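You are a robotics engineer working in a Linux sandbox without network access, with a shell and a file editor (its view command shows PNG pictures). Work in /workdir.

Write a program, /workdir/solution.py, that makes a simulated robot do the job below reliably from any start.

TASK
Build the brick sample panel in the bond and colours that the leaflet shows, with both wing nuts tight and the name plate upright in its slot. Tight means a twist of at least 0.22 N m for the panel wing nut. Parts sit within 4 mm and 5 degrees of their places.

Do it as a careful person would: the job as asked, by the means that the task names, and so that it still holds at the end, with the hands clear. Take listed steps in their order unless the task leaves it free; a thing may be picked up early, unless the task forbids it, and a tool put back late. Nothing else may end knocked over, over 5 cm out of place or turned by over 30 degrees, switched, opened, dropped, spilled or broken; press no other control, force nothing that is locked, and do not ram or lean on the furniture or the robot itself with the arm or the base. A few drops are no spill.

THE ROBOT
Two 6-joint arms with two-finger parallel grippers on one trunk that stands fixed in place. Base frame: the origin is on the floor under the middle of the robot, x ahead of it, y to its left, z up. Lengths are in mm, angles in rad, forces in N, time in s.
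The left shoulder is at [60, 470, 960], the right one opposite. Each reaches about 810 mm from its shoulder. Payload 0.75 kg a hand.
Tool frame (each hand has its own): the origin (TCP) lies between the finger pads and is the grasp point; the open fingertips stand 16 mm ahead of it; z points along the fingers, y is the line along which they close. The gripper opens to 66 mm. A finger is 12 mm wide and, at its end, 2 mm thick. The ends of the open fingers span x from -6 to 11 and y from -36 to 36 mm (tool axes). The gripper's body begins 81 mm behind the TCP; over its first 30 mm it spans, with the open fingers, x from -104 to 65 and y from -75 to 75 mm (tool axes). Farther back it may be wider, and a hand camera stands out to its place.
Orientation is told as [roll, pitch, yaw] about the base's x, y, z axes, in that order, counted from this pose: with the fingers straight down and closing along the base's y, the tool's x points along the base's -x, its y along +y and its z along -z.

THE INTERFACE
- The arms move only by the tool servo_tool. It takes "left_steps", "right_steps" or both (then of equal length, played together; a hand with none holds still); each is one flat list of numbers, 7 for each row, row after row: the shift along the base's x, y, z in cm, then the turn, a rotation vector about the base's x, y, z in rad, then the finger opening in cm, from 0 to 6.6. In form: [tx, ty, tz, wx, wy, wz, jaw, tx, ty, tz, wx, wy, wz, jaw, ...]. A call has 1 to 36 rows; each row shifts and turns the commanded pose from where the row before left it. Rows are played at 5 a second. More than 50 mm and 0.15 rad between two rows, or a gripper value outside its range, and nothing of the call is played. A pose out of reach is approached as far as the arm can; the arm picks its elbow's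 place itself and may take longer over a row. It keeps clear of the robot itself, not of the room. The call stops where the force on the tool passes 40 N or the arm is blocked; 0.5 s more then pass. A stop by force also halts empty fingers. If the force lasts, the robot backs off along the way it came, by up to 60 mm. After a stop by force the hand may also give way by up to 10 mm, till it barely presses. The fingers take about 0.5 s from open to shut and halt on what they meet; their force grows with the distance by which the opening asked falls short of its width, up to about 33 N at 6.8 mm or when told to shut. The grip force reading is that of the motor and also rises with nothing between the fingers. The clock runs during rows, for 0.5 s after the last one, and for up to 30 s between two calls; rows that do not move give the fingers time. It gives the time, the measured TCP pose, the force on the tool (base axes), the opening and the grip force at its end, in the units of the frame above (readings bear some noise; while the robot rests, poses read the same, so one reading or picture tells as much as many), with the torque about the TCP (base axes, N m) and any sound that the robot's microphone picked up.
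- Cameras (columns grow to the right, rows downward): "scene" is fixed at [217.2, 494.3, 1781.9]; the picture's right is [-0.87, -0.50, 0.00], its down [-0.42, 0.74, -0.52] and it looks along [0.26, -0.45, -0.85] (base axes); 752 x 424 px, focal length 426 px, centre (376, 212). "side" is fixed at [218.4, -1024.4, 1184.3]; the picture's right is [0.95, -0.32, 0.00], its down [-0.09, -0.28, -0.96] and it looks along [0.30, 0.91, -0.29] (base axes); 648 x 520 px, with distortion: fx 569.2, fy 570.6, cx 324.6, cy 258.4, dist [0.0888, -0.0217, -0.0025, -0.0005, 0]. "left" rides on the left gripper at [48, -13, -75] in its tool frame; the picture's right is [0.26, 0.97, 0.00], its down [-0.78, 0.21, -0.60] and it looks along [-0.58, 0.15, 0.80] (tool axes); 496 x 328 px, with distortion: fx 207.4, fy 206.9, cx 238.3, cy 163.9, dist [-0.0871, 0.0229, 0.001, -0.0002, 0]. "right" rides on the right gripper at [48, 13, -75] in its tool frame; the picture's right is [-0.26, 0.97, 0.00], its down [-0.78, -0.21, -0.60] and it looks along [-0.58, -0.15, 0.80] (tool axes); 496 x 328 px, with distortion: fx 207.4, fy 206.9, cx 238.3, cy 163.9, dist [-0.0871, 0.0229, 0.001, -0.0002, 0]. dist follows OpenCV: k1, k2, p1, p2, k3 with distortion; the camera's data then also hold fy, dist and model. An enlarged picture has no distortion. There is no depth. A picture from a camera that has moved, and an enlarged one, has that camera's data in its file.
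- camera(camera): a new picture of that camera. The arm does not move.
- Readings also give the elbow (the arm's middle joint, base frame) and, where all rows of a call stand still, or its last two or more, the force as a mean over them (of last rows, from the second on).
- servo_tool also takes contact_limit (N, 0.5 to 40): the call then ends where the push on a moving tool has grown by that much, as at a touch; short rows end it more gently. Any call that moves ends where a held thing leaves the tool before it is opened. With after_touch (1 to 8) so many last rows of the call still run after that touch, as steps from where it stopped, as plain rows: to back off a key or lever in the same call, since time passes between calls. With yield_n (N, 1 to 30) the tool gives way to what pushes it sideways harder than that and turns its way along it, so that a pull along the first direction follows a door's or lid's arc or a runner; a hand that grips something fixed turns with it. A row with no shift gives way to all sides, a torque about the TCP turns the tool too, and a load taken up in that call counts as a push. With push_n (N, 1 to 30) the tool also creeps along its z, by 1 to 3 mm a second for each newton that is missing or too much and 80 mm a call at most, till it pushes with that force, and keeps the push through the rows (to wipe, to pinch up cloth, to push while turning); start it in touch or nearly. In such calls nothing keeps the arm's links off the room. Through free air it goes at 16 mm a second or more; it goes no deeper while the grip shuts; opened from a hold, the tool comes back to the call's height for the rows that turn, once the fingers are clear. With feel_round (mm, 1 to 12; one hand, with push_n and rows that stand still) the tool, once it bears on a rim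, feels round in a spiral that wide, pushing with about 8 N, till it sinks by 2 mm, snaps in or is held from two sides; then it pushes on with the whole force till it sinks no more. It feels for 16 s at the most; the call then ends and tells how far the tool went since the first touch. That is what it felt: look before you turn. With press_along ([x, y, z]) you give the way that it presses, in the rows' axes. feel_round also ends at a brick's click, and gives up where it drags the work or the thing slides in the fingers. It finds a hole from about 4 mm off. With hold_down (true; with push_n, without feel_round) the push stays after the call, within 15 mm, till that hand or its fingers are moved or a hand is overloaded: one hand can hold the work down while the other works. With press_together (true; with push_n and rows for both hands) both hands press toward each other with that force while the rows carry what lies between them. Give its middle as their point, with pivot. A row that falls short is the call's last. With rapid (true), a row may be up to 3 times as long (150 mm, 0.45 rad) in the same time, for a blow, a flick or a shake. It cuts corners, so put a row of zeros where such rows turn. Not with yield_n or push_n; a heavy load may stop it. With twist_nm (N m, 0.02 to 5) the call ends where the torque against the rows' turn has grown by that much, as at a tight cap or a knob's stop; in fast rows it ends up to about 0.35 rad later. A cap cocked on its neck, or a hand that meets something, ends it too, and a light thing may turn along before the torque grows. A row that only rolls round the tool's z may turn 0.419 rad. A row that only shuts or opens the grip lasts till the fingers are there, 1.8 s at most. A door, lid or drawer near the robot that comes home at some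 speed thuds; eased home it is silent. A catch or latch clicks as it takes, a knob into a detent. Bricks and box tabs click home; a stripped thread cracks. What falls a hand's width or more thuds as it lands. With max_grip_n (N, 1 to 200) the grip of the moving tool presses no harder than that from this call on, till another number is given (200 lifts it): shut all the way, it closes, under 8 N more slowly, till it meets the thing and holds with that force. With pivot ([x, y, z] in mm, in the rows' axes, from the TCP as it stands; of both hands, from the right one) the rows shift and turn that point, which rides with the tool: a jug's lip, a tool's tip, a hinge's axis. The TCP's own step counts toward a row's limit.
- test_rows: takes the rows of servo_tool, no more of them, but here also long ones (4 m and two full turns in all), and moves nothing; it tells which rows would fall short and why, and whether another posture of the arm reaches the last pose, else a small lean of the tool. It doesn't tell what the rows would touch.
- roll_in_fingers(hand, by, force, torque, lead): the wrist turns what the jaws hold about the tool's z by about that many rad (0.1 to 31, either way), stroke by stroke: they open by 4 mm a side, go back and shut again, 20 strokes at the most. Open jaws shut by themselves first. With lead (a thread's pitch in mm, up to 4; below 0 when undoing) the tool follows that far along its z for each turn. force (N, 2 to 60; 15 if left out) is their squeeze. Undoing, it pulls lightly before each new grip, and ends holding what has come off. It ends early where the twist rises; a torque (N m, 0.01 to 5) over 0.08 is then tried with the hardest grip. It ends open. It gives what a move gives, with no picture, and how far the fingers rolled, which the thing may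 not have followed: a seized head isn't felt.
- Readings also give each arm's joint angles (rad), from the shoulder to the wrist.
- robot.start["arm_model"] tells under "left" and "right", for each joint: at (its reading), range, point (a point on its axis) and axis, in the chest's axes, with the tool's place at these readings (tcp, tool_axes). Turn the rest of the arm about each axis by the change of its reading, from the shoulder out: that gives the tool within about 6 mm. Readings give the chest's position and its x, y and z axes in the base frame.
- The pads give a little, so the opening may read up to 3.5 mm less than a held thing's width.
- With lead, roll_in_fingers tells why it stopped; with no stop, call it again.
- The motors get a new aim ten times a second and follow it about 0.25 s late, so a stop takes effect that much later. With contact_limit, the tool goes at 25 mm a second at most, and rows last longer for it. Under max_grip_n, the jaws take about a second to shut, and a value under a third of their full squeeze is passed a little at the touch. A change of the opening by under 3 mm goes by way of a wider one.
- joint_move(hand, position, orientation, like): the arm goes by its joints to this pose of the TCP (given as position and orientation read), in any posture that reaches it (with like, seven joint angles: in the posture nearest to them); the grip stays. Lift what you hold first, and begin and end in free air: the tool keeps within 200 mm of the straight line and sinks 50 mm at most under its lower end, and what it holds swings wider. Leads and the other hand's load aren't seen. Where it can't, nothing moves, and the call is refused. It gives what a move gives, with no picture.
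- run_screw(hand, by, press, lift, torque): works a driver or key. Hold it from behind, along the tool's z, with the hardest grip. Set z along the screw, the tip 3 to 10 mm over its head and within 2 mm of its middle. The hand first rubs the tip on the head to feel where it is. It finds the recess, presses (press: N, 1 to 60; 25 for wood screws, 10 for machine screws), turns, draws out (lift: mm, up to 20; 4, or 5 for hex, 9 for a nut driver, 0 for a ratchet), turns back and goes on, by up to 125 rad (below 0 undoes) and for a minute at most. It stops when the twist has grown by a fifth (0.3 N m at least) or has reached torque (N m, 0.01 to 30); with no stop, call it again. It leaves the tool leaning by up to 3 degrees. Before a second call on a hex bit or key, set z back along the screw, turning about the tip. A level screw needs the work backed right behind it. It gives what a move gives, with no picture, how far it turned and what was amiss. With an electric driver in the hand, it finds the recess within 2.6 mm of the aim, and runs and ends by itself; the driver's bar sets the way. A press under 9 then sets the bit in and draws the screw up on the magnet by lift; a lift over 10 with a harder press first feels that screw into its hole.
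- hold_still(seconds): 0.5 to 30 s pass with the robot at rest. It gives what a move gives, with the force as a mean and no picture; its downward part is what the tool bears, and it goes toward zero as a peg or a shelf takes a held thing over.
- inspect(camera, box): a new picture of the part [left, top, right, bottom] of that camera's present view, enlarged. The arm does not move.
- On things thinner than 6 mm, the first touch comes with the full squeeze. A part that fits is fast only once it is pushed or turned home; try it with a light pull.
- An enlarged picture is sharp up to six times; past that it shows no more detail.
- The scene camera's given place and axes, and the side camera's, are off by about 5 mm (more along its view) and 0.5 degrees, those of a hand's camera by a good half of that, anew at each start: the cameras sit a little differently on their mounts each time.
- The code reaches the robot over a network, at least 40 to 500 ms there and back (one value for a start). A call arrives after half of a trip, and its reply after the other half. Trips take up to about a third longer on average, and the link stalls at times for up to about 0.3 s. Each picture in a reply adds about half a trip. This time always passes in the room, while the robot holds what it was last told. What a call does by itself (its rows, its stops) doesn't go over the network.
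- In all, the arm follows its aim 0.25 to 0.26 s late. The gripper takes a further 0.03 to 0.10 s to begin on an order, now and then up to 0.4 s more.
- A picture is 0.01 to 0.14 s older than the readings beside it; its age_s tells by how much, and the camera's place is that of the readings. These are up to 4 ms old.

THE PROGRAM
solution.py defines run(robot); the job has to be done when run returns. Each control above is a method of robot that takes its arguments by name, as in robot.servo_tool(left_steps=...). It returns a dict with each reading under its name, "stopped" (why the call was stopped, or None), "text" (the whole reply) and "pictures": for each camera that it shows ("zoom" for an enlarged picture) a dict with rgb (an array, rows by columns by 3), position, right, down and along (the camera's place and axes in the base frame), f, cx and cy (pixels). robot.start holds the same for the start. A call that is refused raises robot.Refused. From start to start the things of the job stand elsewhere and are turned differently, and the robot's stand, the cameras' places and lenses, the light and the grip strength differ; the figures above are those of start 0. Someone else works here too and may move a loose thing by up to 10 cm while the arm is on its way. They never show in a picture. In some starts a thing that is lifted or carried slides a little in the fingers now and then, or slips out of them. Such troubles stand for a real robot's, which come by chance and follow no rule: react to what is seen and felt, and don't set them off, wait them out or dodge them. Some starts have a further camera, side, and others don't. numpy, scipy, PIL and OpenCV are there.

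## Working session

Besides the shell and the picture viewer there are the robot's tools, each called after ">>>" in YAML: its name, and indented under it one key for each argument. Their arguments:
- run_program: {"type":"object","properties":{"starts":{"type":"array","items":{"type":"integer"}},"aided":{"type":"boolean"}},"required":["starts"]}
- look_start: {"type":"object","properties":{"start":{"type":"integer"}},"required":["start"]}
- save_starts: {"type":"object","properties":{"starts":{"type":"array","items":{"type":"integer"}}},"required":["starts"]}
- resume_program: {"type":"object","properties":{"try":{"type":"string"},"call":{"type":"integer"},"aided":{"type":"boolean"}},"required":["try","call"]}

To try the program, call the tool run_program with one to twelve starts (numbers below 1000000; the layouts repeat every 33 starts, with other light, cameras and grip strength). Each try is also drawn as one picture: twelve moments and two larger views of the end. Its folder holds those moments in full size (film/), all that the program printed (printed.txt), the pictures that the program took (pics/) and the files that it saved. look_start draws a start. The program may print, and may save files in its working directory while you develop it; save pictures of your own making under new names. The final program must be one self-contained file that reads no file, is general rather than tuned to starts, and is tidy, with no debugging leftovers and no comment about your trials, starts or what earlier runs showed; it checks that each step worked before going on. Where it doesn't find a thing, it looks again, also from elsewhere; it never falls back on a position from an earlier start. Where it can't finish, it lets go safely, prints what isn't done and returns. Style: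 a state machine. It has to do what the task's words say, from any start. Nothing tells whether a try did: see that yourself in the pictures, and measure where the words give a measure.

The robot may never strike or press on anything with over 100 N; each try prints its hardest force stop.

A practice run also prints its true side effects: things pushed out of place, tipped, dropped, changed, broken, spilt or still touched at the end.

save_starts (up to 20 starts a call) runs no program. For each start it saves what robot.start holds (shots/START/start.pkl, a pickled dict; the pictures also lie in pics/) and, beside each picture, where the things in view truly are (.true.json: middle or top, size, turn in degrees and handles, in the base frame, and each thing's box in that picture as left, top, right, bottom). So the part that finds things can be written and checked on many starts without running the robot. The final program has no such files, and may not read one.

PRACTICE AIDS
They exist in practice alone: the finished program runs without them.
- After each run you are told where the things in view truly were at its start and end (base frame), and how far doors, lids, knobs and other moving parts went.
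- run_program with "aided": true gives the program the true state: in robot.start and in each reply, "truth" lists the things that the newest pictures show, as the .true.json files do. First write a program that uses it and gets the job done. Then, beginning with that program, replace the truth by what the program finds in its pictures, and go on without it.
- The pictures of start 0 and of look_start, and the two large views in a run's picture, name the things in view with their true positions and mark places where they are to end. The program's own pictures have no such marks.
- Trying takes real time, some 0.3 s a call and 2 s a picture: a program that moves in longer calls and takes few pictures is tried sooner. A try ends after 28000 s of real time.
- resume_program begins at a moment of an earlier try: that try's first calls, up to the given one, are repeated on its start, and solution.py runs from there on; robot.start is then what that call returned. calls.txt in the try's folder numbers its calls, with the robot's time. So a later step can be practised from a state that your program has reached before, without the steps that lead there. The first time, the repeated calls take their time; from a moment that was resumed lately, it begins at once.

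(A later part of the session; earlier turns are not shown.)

```bash
cd /workdir; cat src/00_head.py src/10_geometry.py src/20_shapes.py
```

```text
"""Builds the brick sample panel: four courses of slips between joint rails, the name plate and two wing nuts.

One Kalman filter holds the errors of both arms, of the cameras and of every part's pose; each picture is matched
against the edges of simple solid models and corrects all of them at once. The job itself is a state machine.
Lengths are in mm and angles in rad. Poses are 4 x 4 matrices. A part's frame has y along its length and z up,
with the origin in the middle of its underside.
"""
import collections
import functools
import itertools
import math

import cv2
import numpy as np
from scipy.ndimage import gaussian_filter1d
from scipy.optimize import differential_evolution
from scipy.sparse.csgraph import dijkstra
from scipy.spatial import ConvexHull
from scipy.spatial.distance import cdist
from scipy.spatial.transform import Rotation
# Geometry and the arms' kinematics
DEG=np.pi/180
EX,EY,EZ=np.eye(3)
SIDE={'left':1,'right':-1}
DOWN=np.diag([-1.,1.,-1.])
FLANGE=np.array([[0.,0.,1.],[0.,1.,0.],[-1.,0.,0.]])
UPPER_ARM,UPPER_ARM_SKEW,FOREARM,WRIST_TO_TCP=np.hypot(60,300),np.arctan2(60,300),300.,200.
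JOINT_LOW={1:np.array([-3.,-1.75,0.5,-2.95,0.17,-2.95]),-1:np.array([-3.,-1.75,0.5,-2.95,-1.75,-2.95])}
JOINT_HIGH={1:np.array([3.,1.19,3.,2.95,2.1,2.95]),-1:np.array([3.,1.19,3.,2.95,-0.17,2.95])}

def rx(a):
    c,s=math.cos(a),math.sin(a); return np.array([[1.,0,0],[0,c,-s],[0,s,c]])
def ry(a):
    c,s=math.cos(a),math.sin(a); return np.array([[c,0,s],[0,1,0],[-s,0,c]])
def rz(a):
    c,s=math.cos(a),math.sin(a); return np.array([[c,-s,0],[s,c,0],[0,0,1]])
def rotation(vector): return cv2.Rodrigues(np.array(vector,float))[0]
def rotation_vector(R): return Rotation.from_matrix(R).as_rotvec()
def norm(v,axis=-1): return np.linalg.norm(v,axis=axis)
def unit(v): return np.asarray(v,float)/(norm(v)[...,None]+1e-12)
def wrap(angle,period=2*np.pi): return (angle+period/2)%period-period/2
def frame(R=np.eye(3),p=(0,0,0)):
    T=np.eye(4); T[:3,:3]=R; T[:3,3]=p; return T
def place(x,y,z,yaw=0.): return frame(rz(yaw),(x,y,z))
def inverse(T): return frame(T[:3,:3].T,-T[:3,:3].T@T[:3,3])
def apply(T,points): return np.asarray(points,float)@T[:3,:3].T+T[:3,3]
def shifted(T,shift): return frame(T[:3,:3],T[:3,3]+shift)
def turned(T,R,centre): return frame(R@T[:3,:3],R@(T[:3,3]-centre)+centre)
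def yaw_of(T): return np.arctan2(-T[0,1],T[1,1])
def tilt_of(T): return np.arccos(np.clip(T[2,2],-1,1))
def axes(z,y):
    """The rotation with this z axis and with its y axis nearest to y."""
    z=unit(z); y=unit(y-z*np.dot(y,z)); return np.column_stack([np.cross(y,z),y,z])
def difference(A,B):
    """The shift and the turn that lead from pose A to pose B, in base axes."""
    return np.r_[B[:3,3]-A[:3,3],rotation_vector(B[:3,:3]@A[:3,:3].T)]
def between(A,B,step,turn):
    """Even steps from pose A to pose B."""
    d=difference(A,B); count=int(max(1,np.ceil(norm(d[:3])/step),np.ceil(norm(d[3:])/turn)))
    return [frame(rotation(d[3:]*t)@A[:3,:3],A[:3,3]+d[:3]*t) for t in np.arange(1,count+1)/count]
def adjoint(T):
    """Maps a small shift and turn in T's own axes to a twist about the base's origin."""
    R=T[:3,:3]; return np.block([[R,np.cross(T[:3,3],R.T).T],[np.zeros((3,3)),R]])
def shoulder(side): return np.array([60.,470.*side,960.])
def chain(side,q):
    """The tool's pose, the joints' axes and a point on each axis."""
    waist=rz(-side*q[0]); upper=waist@ry(q[1]); fore=upper@ry(q[2]-np.pi/2); rolled=fore@rx(-side*q[3]); bent=rolled@ry(q[4])
    root=shoulder(side); elbow=root+60*upper[:,0]+300*upper[:,2]; wrist=elbow+FOREARM*fore[:,0]
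    tool=frame(bent@rx(-side*q[5])@FLANGE,wrist+WRIST_TO_TCP*bent[:,0])
    return tool,np.array([-side*EZ,waist[:,1],waist[:,1],-side*fore[:,0],rolled[:,1],-side*bent[:,0]]),np.array([root,root,elbow,wrist,wrist,wrist])
def joint_angles(side,T,wrist):
    """The joint angles that give a tool pose with the elbow up and the wrist bent down (1) or up (-1); nan beyond reach."""
    w=T[:3,3]-WRIST_TO_TCP*T[:3,2]-shoulder(side); d=norm(w)
    if not 50<d<UPPER_ARM+FOREARM: return np.full(6,np.nan)
    azimuth,elevation=np.arctan2(w[1],w[0]),np.arctan2(w[2],np.hypot(w[0],w[1]))
    lift=np.pi/2-elevation-np.arccos((UPPER_ARM**2+d*d-FOREARM**2)/(2*UPPER_ARM*d))-UPPER_ARM_SKEW
    bend=np.pi-np.arccos((UPPER_ARM**2+FOREARM**2-d*d)/(2*UPPER_ARM*FOREARM))+UPPER_ARM_SKEW
    M=(rz(azimuth)@ry(lift+bend-np.pi/2)).T@T[:3,:3]@FLANGE.T
    return np.array([-side*azimuth,lift,bend,-side*np.arctan2(wrist*M[1,0],-wrist*M[2,0]),wrist*np.arccos(np.clip(M[0,0],-1,1)),-side*np.arctan2(wrist*M[0,1],wrist*M[0,2])])
def gravity(side,q,load):
    """The torque in N m that the arm's weight and a load in kg put on each joint."""
    T,directions,points=chain(side,q); torque=np.zeros(6)
    for mass,at,count in ((0.8,(points[0]+2*points[2])/3,2),(0.75,(points[2]+points[3])/2,3),(0.85,apply(T,[8,0,-105]),6),(load,T[:3,3],6)):
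        arm=at-points[:count]
        torque[:count]+=9.81e-3*mass*(arm[:,0]*directions[:count,1]-arm[:,1]*directions[:count,0])
    return torque
def camera_mount(side):
    """A hand camera's nominal pose in the tool frame."""
    along=unit([-0.577,0.153*side,0.802])
    return frame(axes(along,np.cross(along,[0.256*side,0.9666,0])),[48.3,-12.8*side,-74.7])
# The job and solid models of its parts and of the gripper
COURSES=(('full brown','full brown'),('half red','full buff','half red'),('full brown','full brown'),('half buff','full red','half buff'))
TABLE_Z=740.
FULL,HALF,SLIP_HEIGHT,SLIP_THICK=203.,101.5,57.,20.
RAIL_LENGTH,RAIL_WIDTH,WEB,LIP=444.6,27.,6.,3.5
ROD_Y,ROD_TOP,CHANNEL_FLOOR,FOOT_THICK=208.4,280.,14.,5.5
SLOT_X,SLOT_TOP,SLOT_WIDTH,SLOT_LENGTH,BLOCK_WIDTH,BLOCK_LENGTH=-48.,18.,5.5,102.,15.5,112.
PLATE_LENGTH,PLATE_HEIGHT,PLATE_THICK,HOLDER_FLOOR,HOLDER_TOP=100.,46.,4.,5.,17.
HUB_RADIUS,HUB_HEIGHT,NUT_HEIGHT,WING_THICK=8.1,11.5,23.,3.9
TIP_Z,TIP_X0,TIP_X1,ROOT_X0,ROOT_X1,TIP_THICK,ROOT_THICK=16.,-1.8,9.,-8.,15.,1.,18.
COLOURS=dict(table=(185,160,120),steel=(150,150,150),dark=(70,70,74),brown=(120,87,63),red=(190,77,49),buff=(195,163,112),mortar=(150,150,148),brass=(190,150,40),yellow=(200,170,35),wood=(170,140,100),hole=(35,33,32),paper=(185,185,172),black=(30,30,32),unknown=(128,128,128))
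PAINT={name:number for number,name in enumerate(COLOURS)}
LOG_COLOURS=np.log(np.array(list(COLOURS.values()),float)+10)
MOST_PLANES=10

class Shape:
    """Convex solids that hide and block things, the edges that pictures are matched on, and balls that fill it."""
    def __init__(self): self.planes=[]; self.paints=[]; self.corners=[]; self.edges=[]; self.balls=[]
    def hull(self,corners,paint):
        planes=np.unique(ConvexHull(corners).equations.round(3),axis=0)
        self.planes.append(np.vstack([planes,np.tile(planes[:1],(MOST_PLANES-len(planes),1))]))
        self.paints.append(PAINT[paint]); self.corners+=list(corners)
        return self
    def edge(self,start,end,face1,face2,radius=0.,weight=1.,sides=(-1,-1)):
        """An edge between two faces, rounded with a radius. With equal faces it is the outline of a round bar."""
        self.edges.append(np.r_[start,end,unit(face1),unit(face2),radius,weight,sides]); return self
    def box(self,low,high,paint,radius=0.,weights=(1,1,1),skip=()):
        """A box; weights are for its edges along x, y and z, and skip names faces (axis, 0 or 1) without edges."""
        self.hull(list(itertools.product(*zip(low,high))),paint)
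        inner=np.array([low,high],float)+[[radius],[-radius]]
        for axis,i,j in itertools.product(range(3),(0,1),(0,1)):
            u,v=(axis+1)%3,(axis+2)%3
            if weights[axis] and (u,i) not in skip and (v,j) not in skip:
                ends=inner.copy(); ends[:,u],ends[:,v]=inner[i,u],inner[j,v]
                self.edge(*ends,np.eye(3)[u]*(2*i-1),np.eye(3)[v]*(2*j-1),radius,weights[axis])
        return self
    def block(self,low,high,paint): return self.box(low,high,paint,weights=(0,0,0))
    def post(self,x,y,bottom,top,radius,paint):
        self.hull([[x+radius*np.cos(a),y+radius*np.sin(a),z] for a in np.arange(8)*np.pi/4 for z in (bottom,top)],paint)
        return self.edge([x,y,bottom],[x,y,top],EZ,EZ,radius).edge([x,y,top],[x,y,bottom],EZ,EZ,radius)
    def marking(self,corners,inner,outer,weight=1.):
        """An anticlockwise outline on a face that looks up."""
        for start,end in zip(corners,np.roll(corners,-1,0)):
            self.edge(start,end,EZ+[0,1e-3,0],EZ,0,weight,(PAINT[inner],PAINT[outer]))
        return self
    def rim(self,centre,radius,up,weight=1.):
        """The edge at one end of an upright cylinder."""
        corners=circle(centre,radius,10)
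        for start,end in zip(corners,np.roll(corners,-1,0)): self.edge(start,end,up*EZ,(start+end)/2-centre,0,weight)
        return self
    def fill(self,low,high,radius):
        rows=[np.linspace(a+radius,b-radius,int(np.ceil((b-a-2*radius)/(1.3*radius)))+1) if b-a>2*radius else [(a+b)/2] for a,b in zip(low,high)]
        self.balls+=[[*centre,radius] for centre in itertools.product(*rows)]; return self
    def done(self):
        self.planes,self.paints,self.edges=np.array(self.planes,np.float32),np.array(self.paints),np.array(self.edges).reshape(-1,16)
        self.low,self.high,self.balls=np.min(self.corners,0),np.max(self.corners,0),np.array(self.balls).reshape(-1,4)
        self.middle=(self.low+self.high)/2
        self.bounds=np.array(Shape().block(self.low,self.high,'unknown').planes) if len(self.balls) else self.planes
        return self

def circle(centre,radius,count=8):
    """A polygon whose sides' middles lie about on the circle."""
    a=np.arange(count)*2*np.pi/count
    return np.array(centre)+radius/np.cos(0.85*np.pi/count)*np.column_stack([np.cos(a),np.sin(a),0*a])
def slip_shape(colour,length):
    end=length/2; shape=Shape().box([-10,4.5-end,0],[10,end-4.5,SLIP_HEIGHT],colour,1.2,(0.7,1,0.7))
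    shape.box([-8.8,-end,1],[8.8,5-end,SLIP_HEIGHT-1],'mortar',1.5,(0.5,0,0.5),[(1,1)])
    shape.box([-8.8,end-5,1],[8.8,end,SLIP_HEIGHT-1],'mortar',1.5,(0.5,0,0.5),[(1,0)])
    return shape.fill([-10,-end,0],[10,end,SLIP_HEIGHT],10)
def add_channel(shape,bottom,top,lips_below):
    """A rail's web with its lips."""
    end,side=RAIL_LENGTH/2,RAIL_WIDTH/2; shape.block([-side,-end,bottom],[side,end,top],'steel')
    for k in (-1,1):
        for z,up,lip in ((top,1,LIP),(bottom,-1,LIP*lips_below)):
            if lip: shape.hull([[k*x,y,z+up*h] for x,h in ((11,0),(side,0),(side,lip),(side-1,lip),(11,2)) for y in (-end,end)],'steel')
            shape.edge([k*side,-end,z+up*lip],[k*side,end,z+up*lip],k*EX,up*EZ)
            shape.edge([-side,k*end,z],[side,k*end,z],k*EY,up*EZ)
        for j in (-1,1): shape.edge([j*side,k*end,bottom-LIP*lips_below],[j*side,k*end,top+LIP],j*EX,k*EY)
    return shape
def rail_shape():
    shape=add_channel(Shape(),LIP,LIP+WEB,True)
    for k in (-1,1): shape.marking(circle([0,k*ROD_Y,LIP+WEB],4.5),'hole','steel',1.5)
    return shape.fill([-RAIL_WIDTH/2,-RAIL_LENGTH/2,0],[RAIL_WIDTH/2,RAIL_LENGTH/2,WEB+2*LIP],9)
def add_pocket(shape,x,bottom,top,paint,weight):
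    """A block with a slot for the name plate."""
    shape.box([x-BLOCK_WIDTH/2,-BLOCK_LENGTH/2,bottom],[x+BLOCK_WIDTH/2,BLOCK_LENGTH/2,top],paint,0,(weight,)*3)
    return shape.marking(np.array([[-1,-1,0],[1,-1,0],[1,1,0],[-1,1,0]])*[SLOT_WIDTH/2,SLOT_LENGTH/2,0]+[x,0,top],'hole',paint,2*weight*(paint=='dark'))
def base_shape():
    shape=Shape().box([-60.5,-239.5,0],[29,239.5,FOOT_THICK],'dark',0,(1,1,0),[(2,0)])
    add_channel(shape,FOOT_THICK,CHANNEL_FLOOR,False); add_pocket(shape,SLOT_X,FOOT_THICK,SLOT_TOP,'dark',0.4)
    for k in (-1,1):
        shape.post(0,k*ROD_Y,CHANNEL_FLOOR,ROD_TOP,4,'steel').marking(circle([-40.5,k*220,7],5),'steel','dark',0.6)
        shape.rim(np.array([0,k*ROD_Y,ROD_TOP]),3,1,0.5)
    return shape
def table_shape():
    """The table's top, in the frame of the panel's base."""
    return Shape().block([-325,-550,-25],[225,550,0],'table')
def leaflet_shape():
    """The leaflet's stand, with the origin in the middle of the board's lower edge."""
    half,lean,high,deep=211,114,281.5,156.5
    board=np.array([[0,half,0],[0,-half,0],[lean,-half,high],[lean,half,high]],float); front=[-high,0,lean]
    shape=Shape().hull(np.vstack([board,board+3*EX]),'paper').box([0,-half,0],[deep,half,2],'paper',0,(0.5,0.5,0),[(2,0),(0,0)])
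    for start,end,side in zip(board,np.roll(board,-1,0),(-EZ,-EY,board[2]-board[1],EY)):
        shape.edge(start,end,front,side).edge(start+3*EX,end+3*EX,-np.array(front),side,0,0.2)
    return shape
def plate_shape(bottom=0):
    low,high=[-PLATE_THICK/2,-PLATE_LENGTH/2,bottom],[PLATE_THICK/2,PLATE_LENGTH/2,bottom+PLATE_HEIGHT]
    return Shape().box(low,high,'yellow',0.4,(0.5,1,1)).fill(low,high,5)
def nut_shape():
    shape=Shape().post(0,0,0,HUB_HEIGHT,HUB_RADIUS,'brass').rim(HUB_HEIGHT*EZ,HUB_RADIUS,1).rim(0*EZ,HUB_RADIUS,-1)
    shape.marking(circle(HUB_HEIGHT*EZ,4.4),'unknown','brass',0.7)
    outline=np.array([[0,7.8,4.6],[0,20,13.7],[0,20,20],[0,17,NUT_HEIGHT],[0,11,NUT_HEIGHT],[0,6.3,12]])
    for wing in (outline,outline@rz(np.pi)):
        shape.hull(np.vstack([wing+WING_THICK/2*EX,wing-WING_THICK/2*EX]),'brass')
        for start,end,k in ((a,b,k) for a,b in zip(wing,wing[1:]) for k in (-1,1)):
            outward=np.cross(end-start,EX)*np.sign(wing[0,1])
            shape.edge(start+k*WING_THICK/2*EX,end+k*WING_THICK/2*EX,k*EX,outward)
    return shape.fill([-8,-20,0],[8,20,NUT_HEIGHT],8)
def finger_shape(k):
    """The finger on the tool's side k, with its pad at y = 0."""
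    def section(z,x0,x1,thick): return [[x0,0,z],[x1,0,z],[x1,k*thick,z],[x0,k*thick,z]]
    tip,root=section(TIP_Z,TIP_X0,TIP_X1,TIP_THICK),section(-20,ROOT_X0,ROOT_X1,ROOT_THICK)
    middle,knuckle=section(-36,-12,20,27),section(-50,-14,22,48)
    shape=Shape().hull(tip+root,'black').hull(root+middle,'black').hull(middle+knuckle,'black').hull(knuckle+section(-75,-14,22,48),'black')
    faces=np.array([[-1,0,0.15],[0,-k,0],[1,0,0.15],[0,k,0.48]])
    for i in range(4): shape.edge(tip[i],root[i],faces[i],faces[(i+1)%4])
    shape.edge(tip[0],tip[1],faces[1],EZ,0,2).edge(tip[2],tip[3],faces[3],EZ,0,2)
    for z,radius in ((14,2),(9,3),(2,4.5),(-7,6.5),(-18,9),(-32,13)):
        shape.balls+=[[3.5+x*max(0,9-0.22*z-radius),k*radius,z,radius] for x in (-1,1)]
    return shape.fill([-12,min(0,k*46),-70],[20,max(0,k*46),-38],15)
def gripper_shape():
    shape=Shape()
    for low,high,radius in (([-24,-76,-102],[28,76,-74],13),([-31,-56,-102],[30,56,-74],14),([-39,-38,-102],[33,38,-74],14),
            ([-104,-24,-140],[-45,24,-90],16),([-45,-32,-160],[28,32,-102],22),([-25,-30,-225],[25,30,-160],27)):
        shape.block(low,high,'black').fill(low,high,radius)
    return shape.fill([38,-22,-98],[70,22,-68],14)

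@functools.lru_cache(None)
def shape_of(kind):
    """The model of a kind of thing; a slip's kind is its size and colour, as in 'full red'."""
    size,_,colour=kind.partition(' ')
    if size in ('full','half'): return slip_shape(colour,FULL if size=='full' else HALF).done()
    makers={'rail':rail_shape,'base':base_shape,'table':table_shape,'leaflet':leaflet_shape,'plate':plate_shape,'nut':nut_shape,'gripper':gripper_shape,
        'holder':lambda:add_pocket(Shape(),0,0,HOLDER_TOP,'wood',0.7),'plate in holder':lambda:add_pocket(plate_shape(HOLDER_FLOOR),0,0,HOLDER_TOP,'wood',0.7),
        'finger -':lambda:finger_shape(-1),'finger +':lambda:finger_shape(1),
        'platform':lambda:Shape().block([-300,-700,800],[170,700,900],'black'),'limb':lambda:Shape().block([-32,-32,-20],[32,32,320],'black')}
    return makers[kind]().done()
```

```bash
cd /workdir; cat src/30_vision.py src/35_search.py
```

```text
# Matching the models' edges to a picture
class View:
    """A picture with its lens. Normal coordinates are x / z and y / z in the camera's frame."""
    def __init__(self,picture):
        self.rgb=picture['rgb'].astype(np.float32); self.size=np.array(self.rgb.shape[1::-1])
        self.f=np.array([picture['f'],picture.get('fy',picture['f'])],float)
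        self.centre=np.array([picture['cx'],picture['cy']],float)-0.5
        self.distortion=picture.get('dist')
        self.told=frame(axes(picture['along'],np.array(picture['down'])),picture['position'])
        self.low,self.high=(self.normal(np.array([[u,self.centre[1]],[self.centre[0],v]])).diagonal() for u,v in ((0,0),self.size))
    def pixel(self,n):
        if self.distortion is not None:
            k1,k2,p1,p2,k3=self.distortion[:5]; x,y=n[...,0],n[...,1]; r=x*x+y*y; gain=1+r*(k1+r*(k2+r*k3))
            n=np.stack([x*gain+2*p1*x*y+p2*(r+2*x*x),y*gain+p1*(r+2*y*y)+2*p2*x*y],-1)
        return n*self.f+self.centre
    def normal(self,pixels):
        n=(pixels-self.centre)/self.f
        for _ in range(0 if self.distortion is None else 12): n=n+(pixels-self.pixel(n))/self.f
        return n
    def project(self,eye,points):
        X=(np.asarray(points,float)-eye[:3,3])@eye[:3,:3]
        return self.pixel(np.clip(X[...,:2]/np.maximum(X[...,2:],1e-3),-2,2))
    def rays(self,eye,pixels):
        n=self.normal(np.asarray(pixels,float)); return np.concatenate([n,np.ones(n.shape[:-1]+(1,))],-1)@eye[:3,:3].T
    def inside(self,pixels,margin=0): return ((pixels>=margin)&(pixels<=self.size-1-margin)).all(-1)
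    def sample(self,pixels):
        count=pixels.size//2; grid=np.zeros((-(-max(count,1)//1024)*1024,2),np.float32); grid[:count]=pixels.reshape(-1,2)
        colours=cv2.remap(self.rgb,grid.reshape(-1,1024,2),None,cv2.INTER_LINEAR,borderMode=cv2.BORDER_REPLICATE)
        return colours.reshape(-1,3)[:count].reshape(pixels.shape[:-1]+(3,))

def cast(scene,origin,rays):
    """For each ray into a scene of (shape, pose) pairs: the depth, the paint and the number of what it hits first."""
    depth=np.full(len(rays),np.inf,np.float32); paint=np.full(len(rays),PAINT['unknown']); owner=np.full(len(rays),-1)
    rays=rays.astype(np.float32)
    for number,(shape,T) in enumerate(scene):
        start=((origin-T[:3,3])@T[:3,:3]).astype(np.float32); local=rays@T[:3,:3].astype(np.float32); local[local==0]=1e-9
        t0,t1=(shape.low-start)/local,(shape.high-start)/local
        near_by=np.nonzero(np.maximum(np.minimum(t0,t1).max(1),0)<np.maximum(t0,t1).min(1))[0]
        if not len(near_by): continue
        planes=shape.planes.reshape(-1,4); slope=local[near_by]@planes[:,:3].T; slope[slope==0]=1e-9
        t=(-(planes[:,:3]@start+planes[:,3])/slope).reshape(len(near_by),-1,MOST_PLANES); slope=slope.reshape(t.shape)
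        enter,leave=np.where(slope<0,t,-np.inf).max(2),np.where(slope>0,t,np.inf).min(2)
        enter[(enter>leave)|(enter<0)]=np.inf; first=enter.min(1); nearer=first<depth[near_by]; hit=near_by[nearer]
        depth[hit],paint[hit],owner[hit]=first[nearer],shape.paints[enter.argmin(1)[nearer]],number
    return depth,paint,owner

def edges_in_view(view,eye,scene,wanted):
    """The wanted things' edges that face the camera, cut to the picture: their table rows and their ends in the camera's frame."""
    table=[]
    for number in wanted:
        shape,T=scene[number]; E,R=shape.edges,T[:3,:3].T
        table.append(np.column_stack([apply(T,E[:,:3]),apply(T,E[:,3:6]),E[:,6:9]@R,E[:,9:12]@R,E[:,12:],np.full(len(E),number),np.arange(len(E))]))
    table=np.vstack(table); A,B,face1,face2,radius=table[:,:3],table[:,3:6],table[:,6:9],table[:,9:12],table[:,12]
    to_eye=eye[:3,3]-A; across=unit(np.cross(B-A,to_eye)); ridge=unit(face1+face2)
    front1,front2,bar=(face1*to_eye).sum(1)>radius,(face2*to_eye).sum(1)>radius,(face1==face2).all(1)
    outline=across*np.where(bar,1,np.sign((across*ridge).sum(1)))[:,None]
    bulge=np.where((front1&front2&~bar)[:,None],ridge,outline)*radius[:,None]
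    A,B=(A+bulge-eye[:3,3])@eye[:3,:3],(B+bulge-eye[:3,3])@eye[:3,:3]
    first,last=np.zeros(len(table)),np.ones(len(table))
    for wall in ([0,0,1,-15],[1,0,-view.low[0],0],[-1,0,view.high[0],0],[0,1,-view.low[1],0],[0,-1,view.high[1],0]):
        a,b=A@wall[:3]+wall[3],B@wall[:3]+wall[3]; t=a/np.where(a==b,1e-9,a-b)
        first=np.where(a<0,np.maximum(first,np.where(b<0,2,t)),first); last=np.where(b<0,np.minimum(last,t),last)
    keep=(front1|front2|bar)&(last>first)&(table[:,13]>0)
    return table[keep],(A+(B-A)*first[:,None])[keep],(A+(B-A)*last[:,None])[keep]

class Pieces:
    """Short visible pieces of the wanted things' edges, with the paints that the models have on their two sides."""
    def __init__(self,view,eye,scene,wanted,length=12):
        table,A,B=edges_in_view(view,eye,scene,wanted)
        a,b=A[:,:2]/A[:,2:],B[:,:2]/B[:,2:]; size=norm(b-a)*view.f[0]
        count=np.where(size>1.5,np.maximum(1,np.round(size/length)),0).astype(int); e=np.repeat(np.arange(len(table)),count)
        along=(np.arange(len(e))-np.repeat(np.cumsum(count)-count,count)+0.5)/count[e]
        middle=a[e]+(b-a)[e]*along[:,None]; half=(b-a)[e]/count[e,None]*0.4; z=1/((1-along)/A[e,2]+along/B[e,2])
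        across=unit(np.column_stack([-half[:,1],half[:,0]])); aside=2*across/view.f[0]
        probes=np.stack([middle-half,middle+half,middle-aside,middle+aside]).reshape(-1,2)
        depth,paint,owner=(found.reshape(4,-1) for found in cast(scene,eye[:3,3],np.column_stack([probes,np.ones(len(probes))])@eye[:3,:3].T))
        slack=2+np.abs(z*z*(1/B[e,2]-1/A[e,2]))/count[e]*0.5+0.01*z; foreign=owner[2:]!=table[e,16]
        sides=np.where(table[e,14:15]>=0,table[e,14:16],paint[2:].T).astype(int)
        keep=(depth[:2]>z-slack).all(0)&view.inside(view.pixel(middle),3)&~(sides==PAINT['black']).all(1)
        keep&=~(foreign&((paint[2:]==PAINT['black'])|(depth[2:]<0.9*z-slack-12))).any(0)
        self.view,self.eye,self.middle,self.half,self.across,self.sides=view,eye,middle[keep],half[keep],across[keep],sides[keep]
        self.depth,self.owner,self.edge=z[keep],table[e,16][keep].astype(int),table[e,17][keep].astype(int)
        self.weight=(table[e,13]*np.minimum(1,size[e]/count[e]/length)**0.5)[keep]
        self.points=apply(eye,np.column_stack([self.middle,np.ones(len(self.depth))])*self.depth[:,None])
    def __len__(self): return len(self.depth)
    def response(self,centre=np.zeros(3)):
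        """By how many pixels each piece moves across itself for a small shift and turn about centre."""
        push=np.column_stack([self.across,-(self.across*self.middle).sum(1)])*self.view.f[0]/self.depth[:,None]@self.eye[:3,:3].T
        return np.hstack([push,np.cross(self.points-centre,push)])
    def steps(self,reach,count):
        """The best fitting steps in colour across each piece: their offsets in pixels and their merits."""
        view=self.view; offsets=np.arange(-reach-4,reach+5)
        across=offsets[:,None,None]*self.across[:,None,None]/view.f[0]
        pixels=view.pixel(self.middle[:,None,None]+across+np.linspace(-1,1,5)[:,None]*self.half[:,None,None])
        profile=view.sample(pixels).mean(2); slope=gaussian_filter1d(profile,0.9,axis=1,order=1); level=gaussian_filter1d(profile,4,axis=1)+15
        light=(slope*unit(level)).sum(-1); strength=np.sqrt(light**2+9*norm(slope-light[...,None]*unit(level))**2)/norm(level)
        shades=tints(np.log(profile+10)); seen=shades[:,6:-2]-shades[:,2:-6]
        expected=tints(LOG_COLOURS[self.sides[:,1]]-LOG_COLOURS[self.sides[:,0]])
        unknown=(self.sides==PAINT['unknown']).any(1)&(self.sides!=PAINT['black']).all(1)
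        sure=np.where(unknown,0,np.clip(norm(expected)/0.25-0.3,0,1))[:,None]
        fit=sure*np.clip(1.1*(unit(seen)*unit(expected)[:,None]).sum(-1)+0.2,0.03,1)+(1-sure)*0.6
        a,b,c=strength[:,3:-5],strength[:,4:-4],strength[:,5:-3]
        peak=(b>a)&(b>=c)&view.inside(pixels[:,4:-4,2],1)
        merit=peak*fit*b*b/(b*b+0.03**2)*(0.7+0.3*np.minimum(b/0.15,1))
        at=offsets[4:-4]+np.clip(0.5*(a-c)/np.minimum(a-2*b+c,-1e-9),-0.5,0.5); best=np.argsort(-merit,axis=1)[:,:count]
        return np.take_along_axis(at,best,1),np.take_along_axis(merit,best,1)

def tints(log_colour):
    """A log colour as its brightness, which counts less, and two tints."""
    return np.stack([0.45*log_colour.mean(-1),log_colour[...,0]-log_colour[...,1],log_colour[...,1]-log_colour[...,2]],-1)
def matches(at,merit,moved=0.,width=0.9):
    """How well each piece lies on a step after it has moved."""
    return (merit*np.exp(-0.5*((at-np.asarray(moved)[...,None])/width)**2)).max(-1)
def fit(J,at,merit,weight,prior,widths,starts=1):
    """The x, unit normal about prior, that moves the pieces by J x onto steps, and its information matrix."""
    size=J.shape[1]; X=np.zeros((1,size))
    if starts>1:
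        random=np.random.default_rng(0)
        X=np.vstack([X,prior+random.standard_normal((60*starts,size))*random.uniform(0.3,1.3,(60*starts,1))])
        reach=int(np.abs(at).max())+3; some=random.random(len(J))<250/len(J)
        table=matches(at[some],merit[some],np.arange(-reach,reach+1.)[:,None],widths[0]); table=(table-table.mean(0))*weight[some]
        score=table[np.clip(np.rint(X@J[some].T).astype(int)+reach,0,2*reach),np.arange(some.sum())].sum(1)
        X=X[np.r_[0,np.argsort(-score)[:starts-1]]]
    for width in widths:
        miss=at-(X@J.T)[:,:,None]; share=merit*np.exp(-0.5*(miss/width)**2); total=share.sum(2)
        gain=weight/(total+0.12)/(width**2+0.3)/3
        information=(J.T*(total*gain)[:,None])@J+np.eye(size)
        X=X+np.linalg.solve(information,(((share*miss).sum(2)*gain)@J+prior-X)[...,None])[...,0]
    best=np.argmax(matches(at,merit,X@J.T,max(widths[-1],0.9))@weight-0.5*norm(X-prior)**2)
    return X[best],information[best]
def agreement(view,eye,scene,number,doubt):
    """How much a picture speaks for one thing of a scene that may move within its doubt, its mean match, and its pose then."""
    T=scene[number][1]; pieces=Pieces(view,eye,scene,[number])
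    if len(pieces)<4: return 0.,0.,T
    J=pieces.response()@adjoint(T)*doubt; spread=np.percentile(norm(J),90); at,merit=pieces.steps(int(np.clip(2.5*spread+2,4,30)),5)
    x,_=fit(J,at,merit,pieces.weight,np.zeros(6),[2,1.5,1.2,0.9,0.8],6 if spread>1.5 else 1); move=x*doubt
    match=np.average(matches(at,merit,J@x),weights=pieces.weight)
    return (match-0.22)*pieces.weight.sum()-0.25*x@x,match,T@frame(rotation(move[3:]),move[:3])
# Searching a picture for a thing that rests somewhere on the table
GRID,TILE,LEVEL=2.5,130,4.
HUES=dict(table=(0,-0.01),buff=(0.03,0.07),brown=(0.15,0.02),red=(0.62,0.12),grey=(-0.09,-0.16),yellow=(0.08,0.3))
class Search:
    """Tries models at all points of a grid between the corners low and high, by the picture's edges as they lie on level planes."""
    def __init__(self,view,eye,low,high):
        self.view,self.eye,self.low=view,eye,np.array(low,float); self.count=((np.array(high)-low)/GRID).astype(int)
        self.edges,self.evidence=functools.cache(self.edges),functools.lru_cache(100)(self.evidence)
    def edges(self,level):
        """The merit and the direction of the edges on one plane, and where the picture covers it."""
        x,y=np.mgrid[-40:self.count[0]+40:0.5,-40:self.count[1]+40:0.5]*GRID+self.low[:,None,None]
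        pixels=self.view.project(self.eye,np.dstack([x,y,np.full_like(x,level*LEVEL)]))
        shades=cv2.GaussianBlur(tints(np.log(self.view.sample(pixels)+10))*np.float32([2.2,1.3,1.3]),(0,0),0.9)
        gx,gy=np.gradient(shades,axis=(0,1)); tensor=((gx+1j*gy)[::2,::2]**2).sum(-1); strength=np.abs(tensor)
        return strength/(strength+0.03**2),np.angle(tensor),self.view.inside(pixels[::2,::2],2)
    def evidence(self,level,direction):
        merit,angle,covered=self.edges(level)
        return np.pad((merit*np.maximum(0,np.cos(angle-direction*np.pi/12))**4-0.2)*covered,100).astype(np.float32)
    def template(self,shape,pose):
        """The visible edge pieces of a model: their planes, doubled directions, offsets in grid steps and weights."""
        sight=pose[:3,3]-self.eye[:3,3]; eye=frame(axes(sight,EX+0.1*EY),self.eye[:3,3]); lens=blank_view(round(norm(sight)/1.3,-1))
        pieces=Pieces(lens,eye,[(shape,pose)],[0],16+shape.high[1]/20); level=np.rint(pieces.points[:,2]/LEVEL)
        rays=[np.column_stack([pieces.middle+k*pieces.half,np.ones(len(pieces))])@eye[:3,:3].T for k in (-1,1)]
        a,b=(eye[:2,3]+ray[:,:2]/ray[:,2:]*(level[:,None]*LEVEL-eye[2,3]) for ray in rays)
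        direction=np.rint(np.arctan2(*(b-a).T)*-24/np.pi)%24; edges=shape.edges[pieces.edge]
        used=(pieces.points[:,2]<TABLE_Z+60)|(edges[:,2]==edges[:,5])
        return np.column_stack([level,direction,np.rint(((a+b)/2-pose[:2,3])/GRID)])[used].astype(int).tolist(),pieces.weight[used]
    def candidates(self,shape,poses,count):
        """The count best places of a model that may rest in these poses, each given as at the base frame's origin."""
        best,which=np.full(self.count,-np.inf,np.float32),np.zeros(self.count,int)
        spans=[np.linspace(0,n,-(-n//TILE)+1).astype(int) for n in self.count]
        for (x0,x1),(y0,y1) in itertools.product(*(zip(ends,ends[1:]) for ends in spans)):
            for number,pose in enumerate(poses):
                score=np.zeros((x1-x0,y1-y0),np.float32)
                for (level,direction,dx,dy),weight in zip(*self.template(shape,self.placed(pose,(x0+x1)/2,(y0+y1)/2))):
                    cv2.scaleAdd(self.evidence(level,direction)[x0+dx+140:x1+dx+140,y0+dy+140:y1+dy+140],weight,score,score)
                which[x0:x1,y0:y1][score>best[x0:x1,y0:y1]]=number; best[x0:x1,y0:y1]=np.maximum(score,best[x0:x1,y0:y1])
        peaks=np.argwhere(best==cv2.dilate(best,np.ones((7,7)))); peaks=peaks[np.argsort(-best[tuple(peaks.T)])[:count]]
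        return [self.placed(poses[which[x,y]],x,y) for x,y in peaks]
    def placed(self,pose,x,y): return shifted(pose,np.r_[self.low+np.array([x,y])*GRID,0])

@functools.lru_cache(4)
def blank_view(f): return View(dict(rgb=np.zeros((600,600,1)),f=f,cx=300,cy=300,along=EZ,down=EY,position=np.zeros(3)))
def hue_of(view,eye,scene,number):
    """The name of the hue by which a thing's main paint differs from the table round it; None if too little of either shows."""
    shape,T=scene[number]; random=np.random.default_rng(0); hues=[]
    own=apply(T,random.uniform(shape.low,shape.high,(400,3))); around=np.r_[T[:2,3],TABLE_Z]+random.normal(0,(70,110,0),(400,3))
    for points,wanted in ((own,shape.paints[0]),(around,PAINT['table'])):
        pixels=view.project(eye,points); _,paint,owner=cast(scene,eye[:3,3],points-eye[:3,3])
        colours=view.sample(pixels[(paint==wanted)&view.inside(pixels)&((owner==number%len(scene))|(points is around))])
        if len(colours)<12: return None
        clear=colours[colours.max(1)<250]; hues.append(np.median(tints(np.log((clear if len(clear)>12 else colours)+10))[:,1:],0))
    return min(HUES,key=lambda name:norm(hues[0]-hues[1]-HUES[name]))
```

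```bash
cd /workdir; cat src/40_world.py
```

```text
# What is known about the room
class Trouble(Exception):
    """A step did not work out."""

class Body:
    """A thing or a camera at an uncertain pose in its parent's frame, or in the base frame if it has no parent."""
    def __init__(self,world,kind,offset,doubt=None,parent=None):
        self.world,self.kind,self.offset,self.parent=world,kind,offset,parent
        self.slot=None if doubt is None else world.reserve(doubt); self.match=None
    @property
    def shape(self): return shape_of(self.kind)
    @property
    def local(self):
        if self.slot is None: return self.offset
        error=self.world.mean[self.slot]; return self.offset@frame(rotation(error[3:]),error[:3])
    @property
    def pose(self): return self.local if self.parent is None else self.parent.pose@self.local
    def jacobian(self):
        J=np.zeros((6,len(self.world.mean))) if self.parent is None else self.parent.jacobian()
        if self.slot is not None: J[:,self.slot]=adjoint(self.pose)
        return J
    def put(self,pose,doubt,parent=None):
        """Takes the thing to be at this pose in the base frame, and to ride with parent from now on."""
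        self.parent,self.offset=parent,pose if parent is None else inverse(parent.pose)@pose
        self.world.forget(self.slot,0,doubt)
    def loosen(self,doubt): self.world.forget(self.slot,1,doubt)

def doubt_of(shift,turn):
    """Standard deviations along and about a body's own axes, given in mm and degrees."""
    return np.r_[np.broadcast_to(shift,3),np.broadcast_to(turn,3)*DEG]
def lying(shift,turn,pose=np.eye(4)):
    """The doubt of a thing that rests on the table."""
    R=np.abs(pose[:3,:3].T@rz(yaw_of(pose))); return doubt_of(R@(shift,shift,0.15),R@(0.1,0.03,turn))

class World:
    """The robot's last readings and a Kalman filter over the errors of the arms, the cameras and the things."""
    def __init__(self,robot):
        self.robot,self.readings=robot,robot.start
        self.mean,self.cov,self.things=np.zeros(0),np.zeros((0,0)),[]
        self.lenses={name:View(picture) for name,picture in robot.start['pictures'].items()}
        self.add('platform',np.eye(4),None); self.table,self.base=self.add('table',place(645,0,TABLE_Z),None),None
        self.hands={name:Hand(self,name) for name in SIDE}
        self.cameras={name:self.hands[name].camera if name in SIDE else Body(self,'camera',lens.told,doubt_of((5,5,8),0.5)) for name,lens in self.lenses.items()}
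    def call(self,control,**arguments):
        reply=getattr(self.robot,control)(**arguments)
        if 'left_position' in reply: self.readings=reply
        dbg.called(self,control,arguments,reply)
        return reply
    def reserve(self,doubt):
        slot=slice(len(self.mean),len(self.mean)+len(doubt))
        self.mean,self.cov=np.pad(self.mean,(0,len(doubt))),np.pad(self.cov,(0,len(doubt)))
        self.forget(slot,0,doubt)
        return slot
    def forget(self,slot,keep,doubt):
        self.mean[slot]*=keep; self.cov[slot]*=keep; self.cov[:,slot]*=keep; self.cov[slot,slot]+=np.diag(np.square(doubt))
    def add(self,kind,pose,doubt,parent=None):
        self.things.append(Body(self,kind,pose,doubt,parent)); return self.things[-1]
    def add_seen(self,kind,pose,name,view):
        """Adds a thing that was found on the table in a picture; its place errs as that camera's does."""
        thing=self.add(kind,pose,lying(2,min(8,120/shape_of(kind).high[1]),pose)); camera=self.cameras[name]
        response=Pieces(view,camera.pose,[(thing.shape,pose)],[0]).response(); free=np.kron(np.eye(2),pose[:3,:3].T)[:,[0,1,5]]
        carry=np.eye(len(self.mean)); carry[thing.slot]+=free@np.linalg.lstsq(response@adjoint(pose)@free,response@camera.jacobian(),rcond=1e-4)[0]
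        self.cov=carry@self.cov@carry.T
        return thing
    def bodies(self): return self.things+[part for hand in self.hands.values() for part in hand.parts()]
    def scene(self): return [(body.shape,body.pose) for body in self.bodies()]
    def picture(self,name,at=None,span=None):
        """A camera's picture; given a point and a span in mm, it is enlarged to about that much around the point."""
        lens,eye=self.lenses[name],self.cameras[name].pose
        zoom=1 if at is None else min(6,lens.size[1]*norm(at-eye[:3,3])/lens.f[1]/span)
        if zoom<1.2: return View(self.call('camera',camera=name)['pictures'][name])
        half=lens.size/zoom/2; middle=np.clip(lens.project(eye,at),half,lens.size-half)
        return View(self.call('inspect',camera=name,box=[int(v) for v in np.r_[middle-half,middle+half]])['pictures']['zoom'])
    def mosaic(self,corners,grain):
        """The scene camera's view of the space within these corners, pieced together from enlarged pictures, at grain mm a pixel."""
        lens,eye=self.lenses['scene'],self.cameras['scene'].pose; pixels=lens.project(eye,corners)
        low,high=np.clip([pixels.min(0),pixels.max(0)],0,lens.size).astype(int)
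        zoom=np.clip(norm(np.mean(corners,0)-eye[:3,3])/lens.f[1]/grain,1,6); tile=(lens.size/zoom).astype(int)
        whole=View(dict(self.robot.start['pictures']['scene'],dist=None,rgb=np.zeros((*((high-low)*zoom).astype(int)[::-1],3)),
            f=lens.f[0]*zoom,fy=lens.f[0]*zoom,cx=(lens.centre[0]+0.5-low[0])*zoom,cy=(lens.centre[1]+0.5-low[1])*zoom))
        for corner in itertools.product(*(range(a,b,size-4) for a,b,size in zip(low,high,tile))):
            corner=np.clip(np.array(corner)-2,0,lens.size-tile)
            part=View(self.call('inspect',camera='scene',box=[int(v) for v in np.r_[corner,corner+tile]])['pictures']['zoom'])
            scale=whole.f/part.f; warp=np.column_stack([np.diag(scale),whole.centre-scale*part.centre])
            cv2.warpAffine(part.rgb,warp,whole.size.tolist(),whole.rgb,cv2.INTER_LINEAR,cv2.BORDER_TRANSPARENT)
        return whole
    def look(self,name,at=None,span=None):
        view=self.picture(name,at,span); self.learn(name,view); return view
    def learn(self,name,view,only=None):
        """Corrects the filter by a picture and notes in each thing's match how well it lies on the picture's edges."""
        camera,bodies=self.cameras[name],self.bodies()
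        for hand in self.hands.values(): hand.drift()
        for thing in self.things:
            if thing.slot is not None: thing.loosen(doubt_of(0.05,0.01))
        wanted=[i for i,body in enumerate(bodies) if (body in only if only else not body.kind.startswith('finger') or body.parent.free())]
        start,root=self.mean.copy(),np.linalg.cholesky(self.cov+1e-13*np.eye(len(self.mean))); x=np.zeros(len(start))
        quality,information=0.,None
        for widths in (None,[2,1.5,1.2,1,0.8],[1.2,0.9,0.7,0.7]):
            pieces=Pieces(view,camera.pose,self.scene(),wanted)
            if len(pieces)<6: break
            response,J,eye=pieces.response(),np.zeros((len(pieces),len(x))),camera.jacobian()
            for i in set(pieces.owner): J[pieces.owner==i]=response[pieces.owner==i]@((bodies[i].jacobian()-eye)@root)
            if widths is None:
                spread=np.percentile(norm(J),90); at,merit=pieces.steps(int(np.clip(2.5*spread+3,6,50)),8)
                main=np.linalg.svd(J,full_matrices=False)[2][:18]
                step=fit(J@main.T,at,merit,pieces.weight,np.zeros(len(main)),[2.5,2.5,2,2,1.6,1.3,1],20 if spread>2.5 else 4)[0]@main
            else:
                at,merit=pieces.steps(6,3); step,information=fit(J,at,merit,pieces.weight,-x,widths)
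            x=x+step; self.mean=start+root@x; match=matches(at,merit,J@step); quality=np.average(match,weights=pieces.weight)
        for thing in self.things: thing.match=None
        if information is None or quality<0.25: self.mean=start
        else:
            self.cov=root@np.linalg.solve(information,root.T); self.cov=(self.cov+self.cov.T)/2
            for i in set(pieces.owner):
                own=pieces.owner==i
                if own.sum()>=6: bodies[i].match=np.average(match[own],weights=pieces.weight[own])
        dbg.learnt(self,name,view,start,quality,len(pieces),norm(x))
        return quality
    def locate(self,thing,poses,doubt,views):
        """Takes a thing to be near that one of the poses which the pictures, given by their cameras' names, bear out best."""
        number,scene,scores=self.things.index(thing),self.scene(),[]
        for pose in poses:
            scene[number]=thing.shape,pose
            scores.append(sum(agreement(view,self.cameras[name].pose,scene,number,doubt)[0] for name,view in views.items()))
        thing.put(poses[np.argmax(scores)],doubt,thing.parent); dbg.say('locate',thing.kind,np.array(scores))
        seen=[]
        for name,view in views.items(): self.learn(name,view); seen.append(thing.match or 0)
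        thing.match=max(seen)
    def obstacles(self,ignore):
        """The planes of the solids of all things but these."""
        return np.vstack([thing.shape.bounds@inverse(thing.pose) for thing in self.things if thing not in ignore]).astype(np.float32)
```

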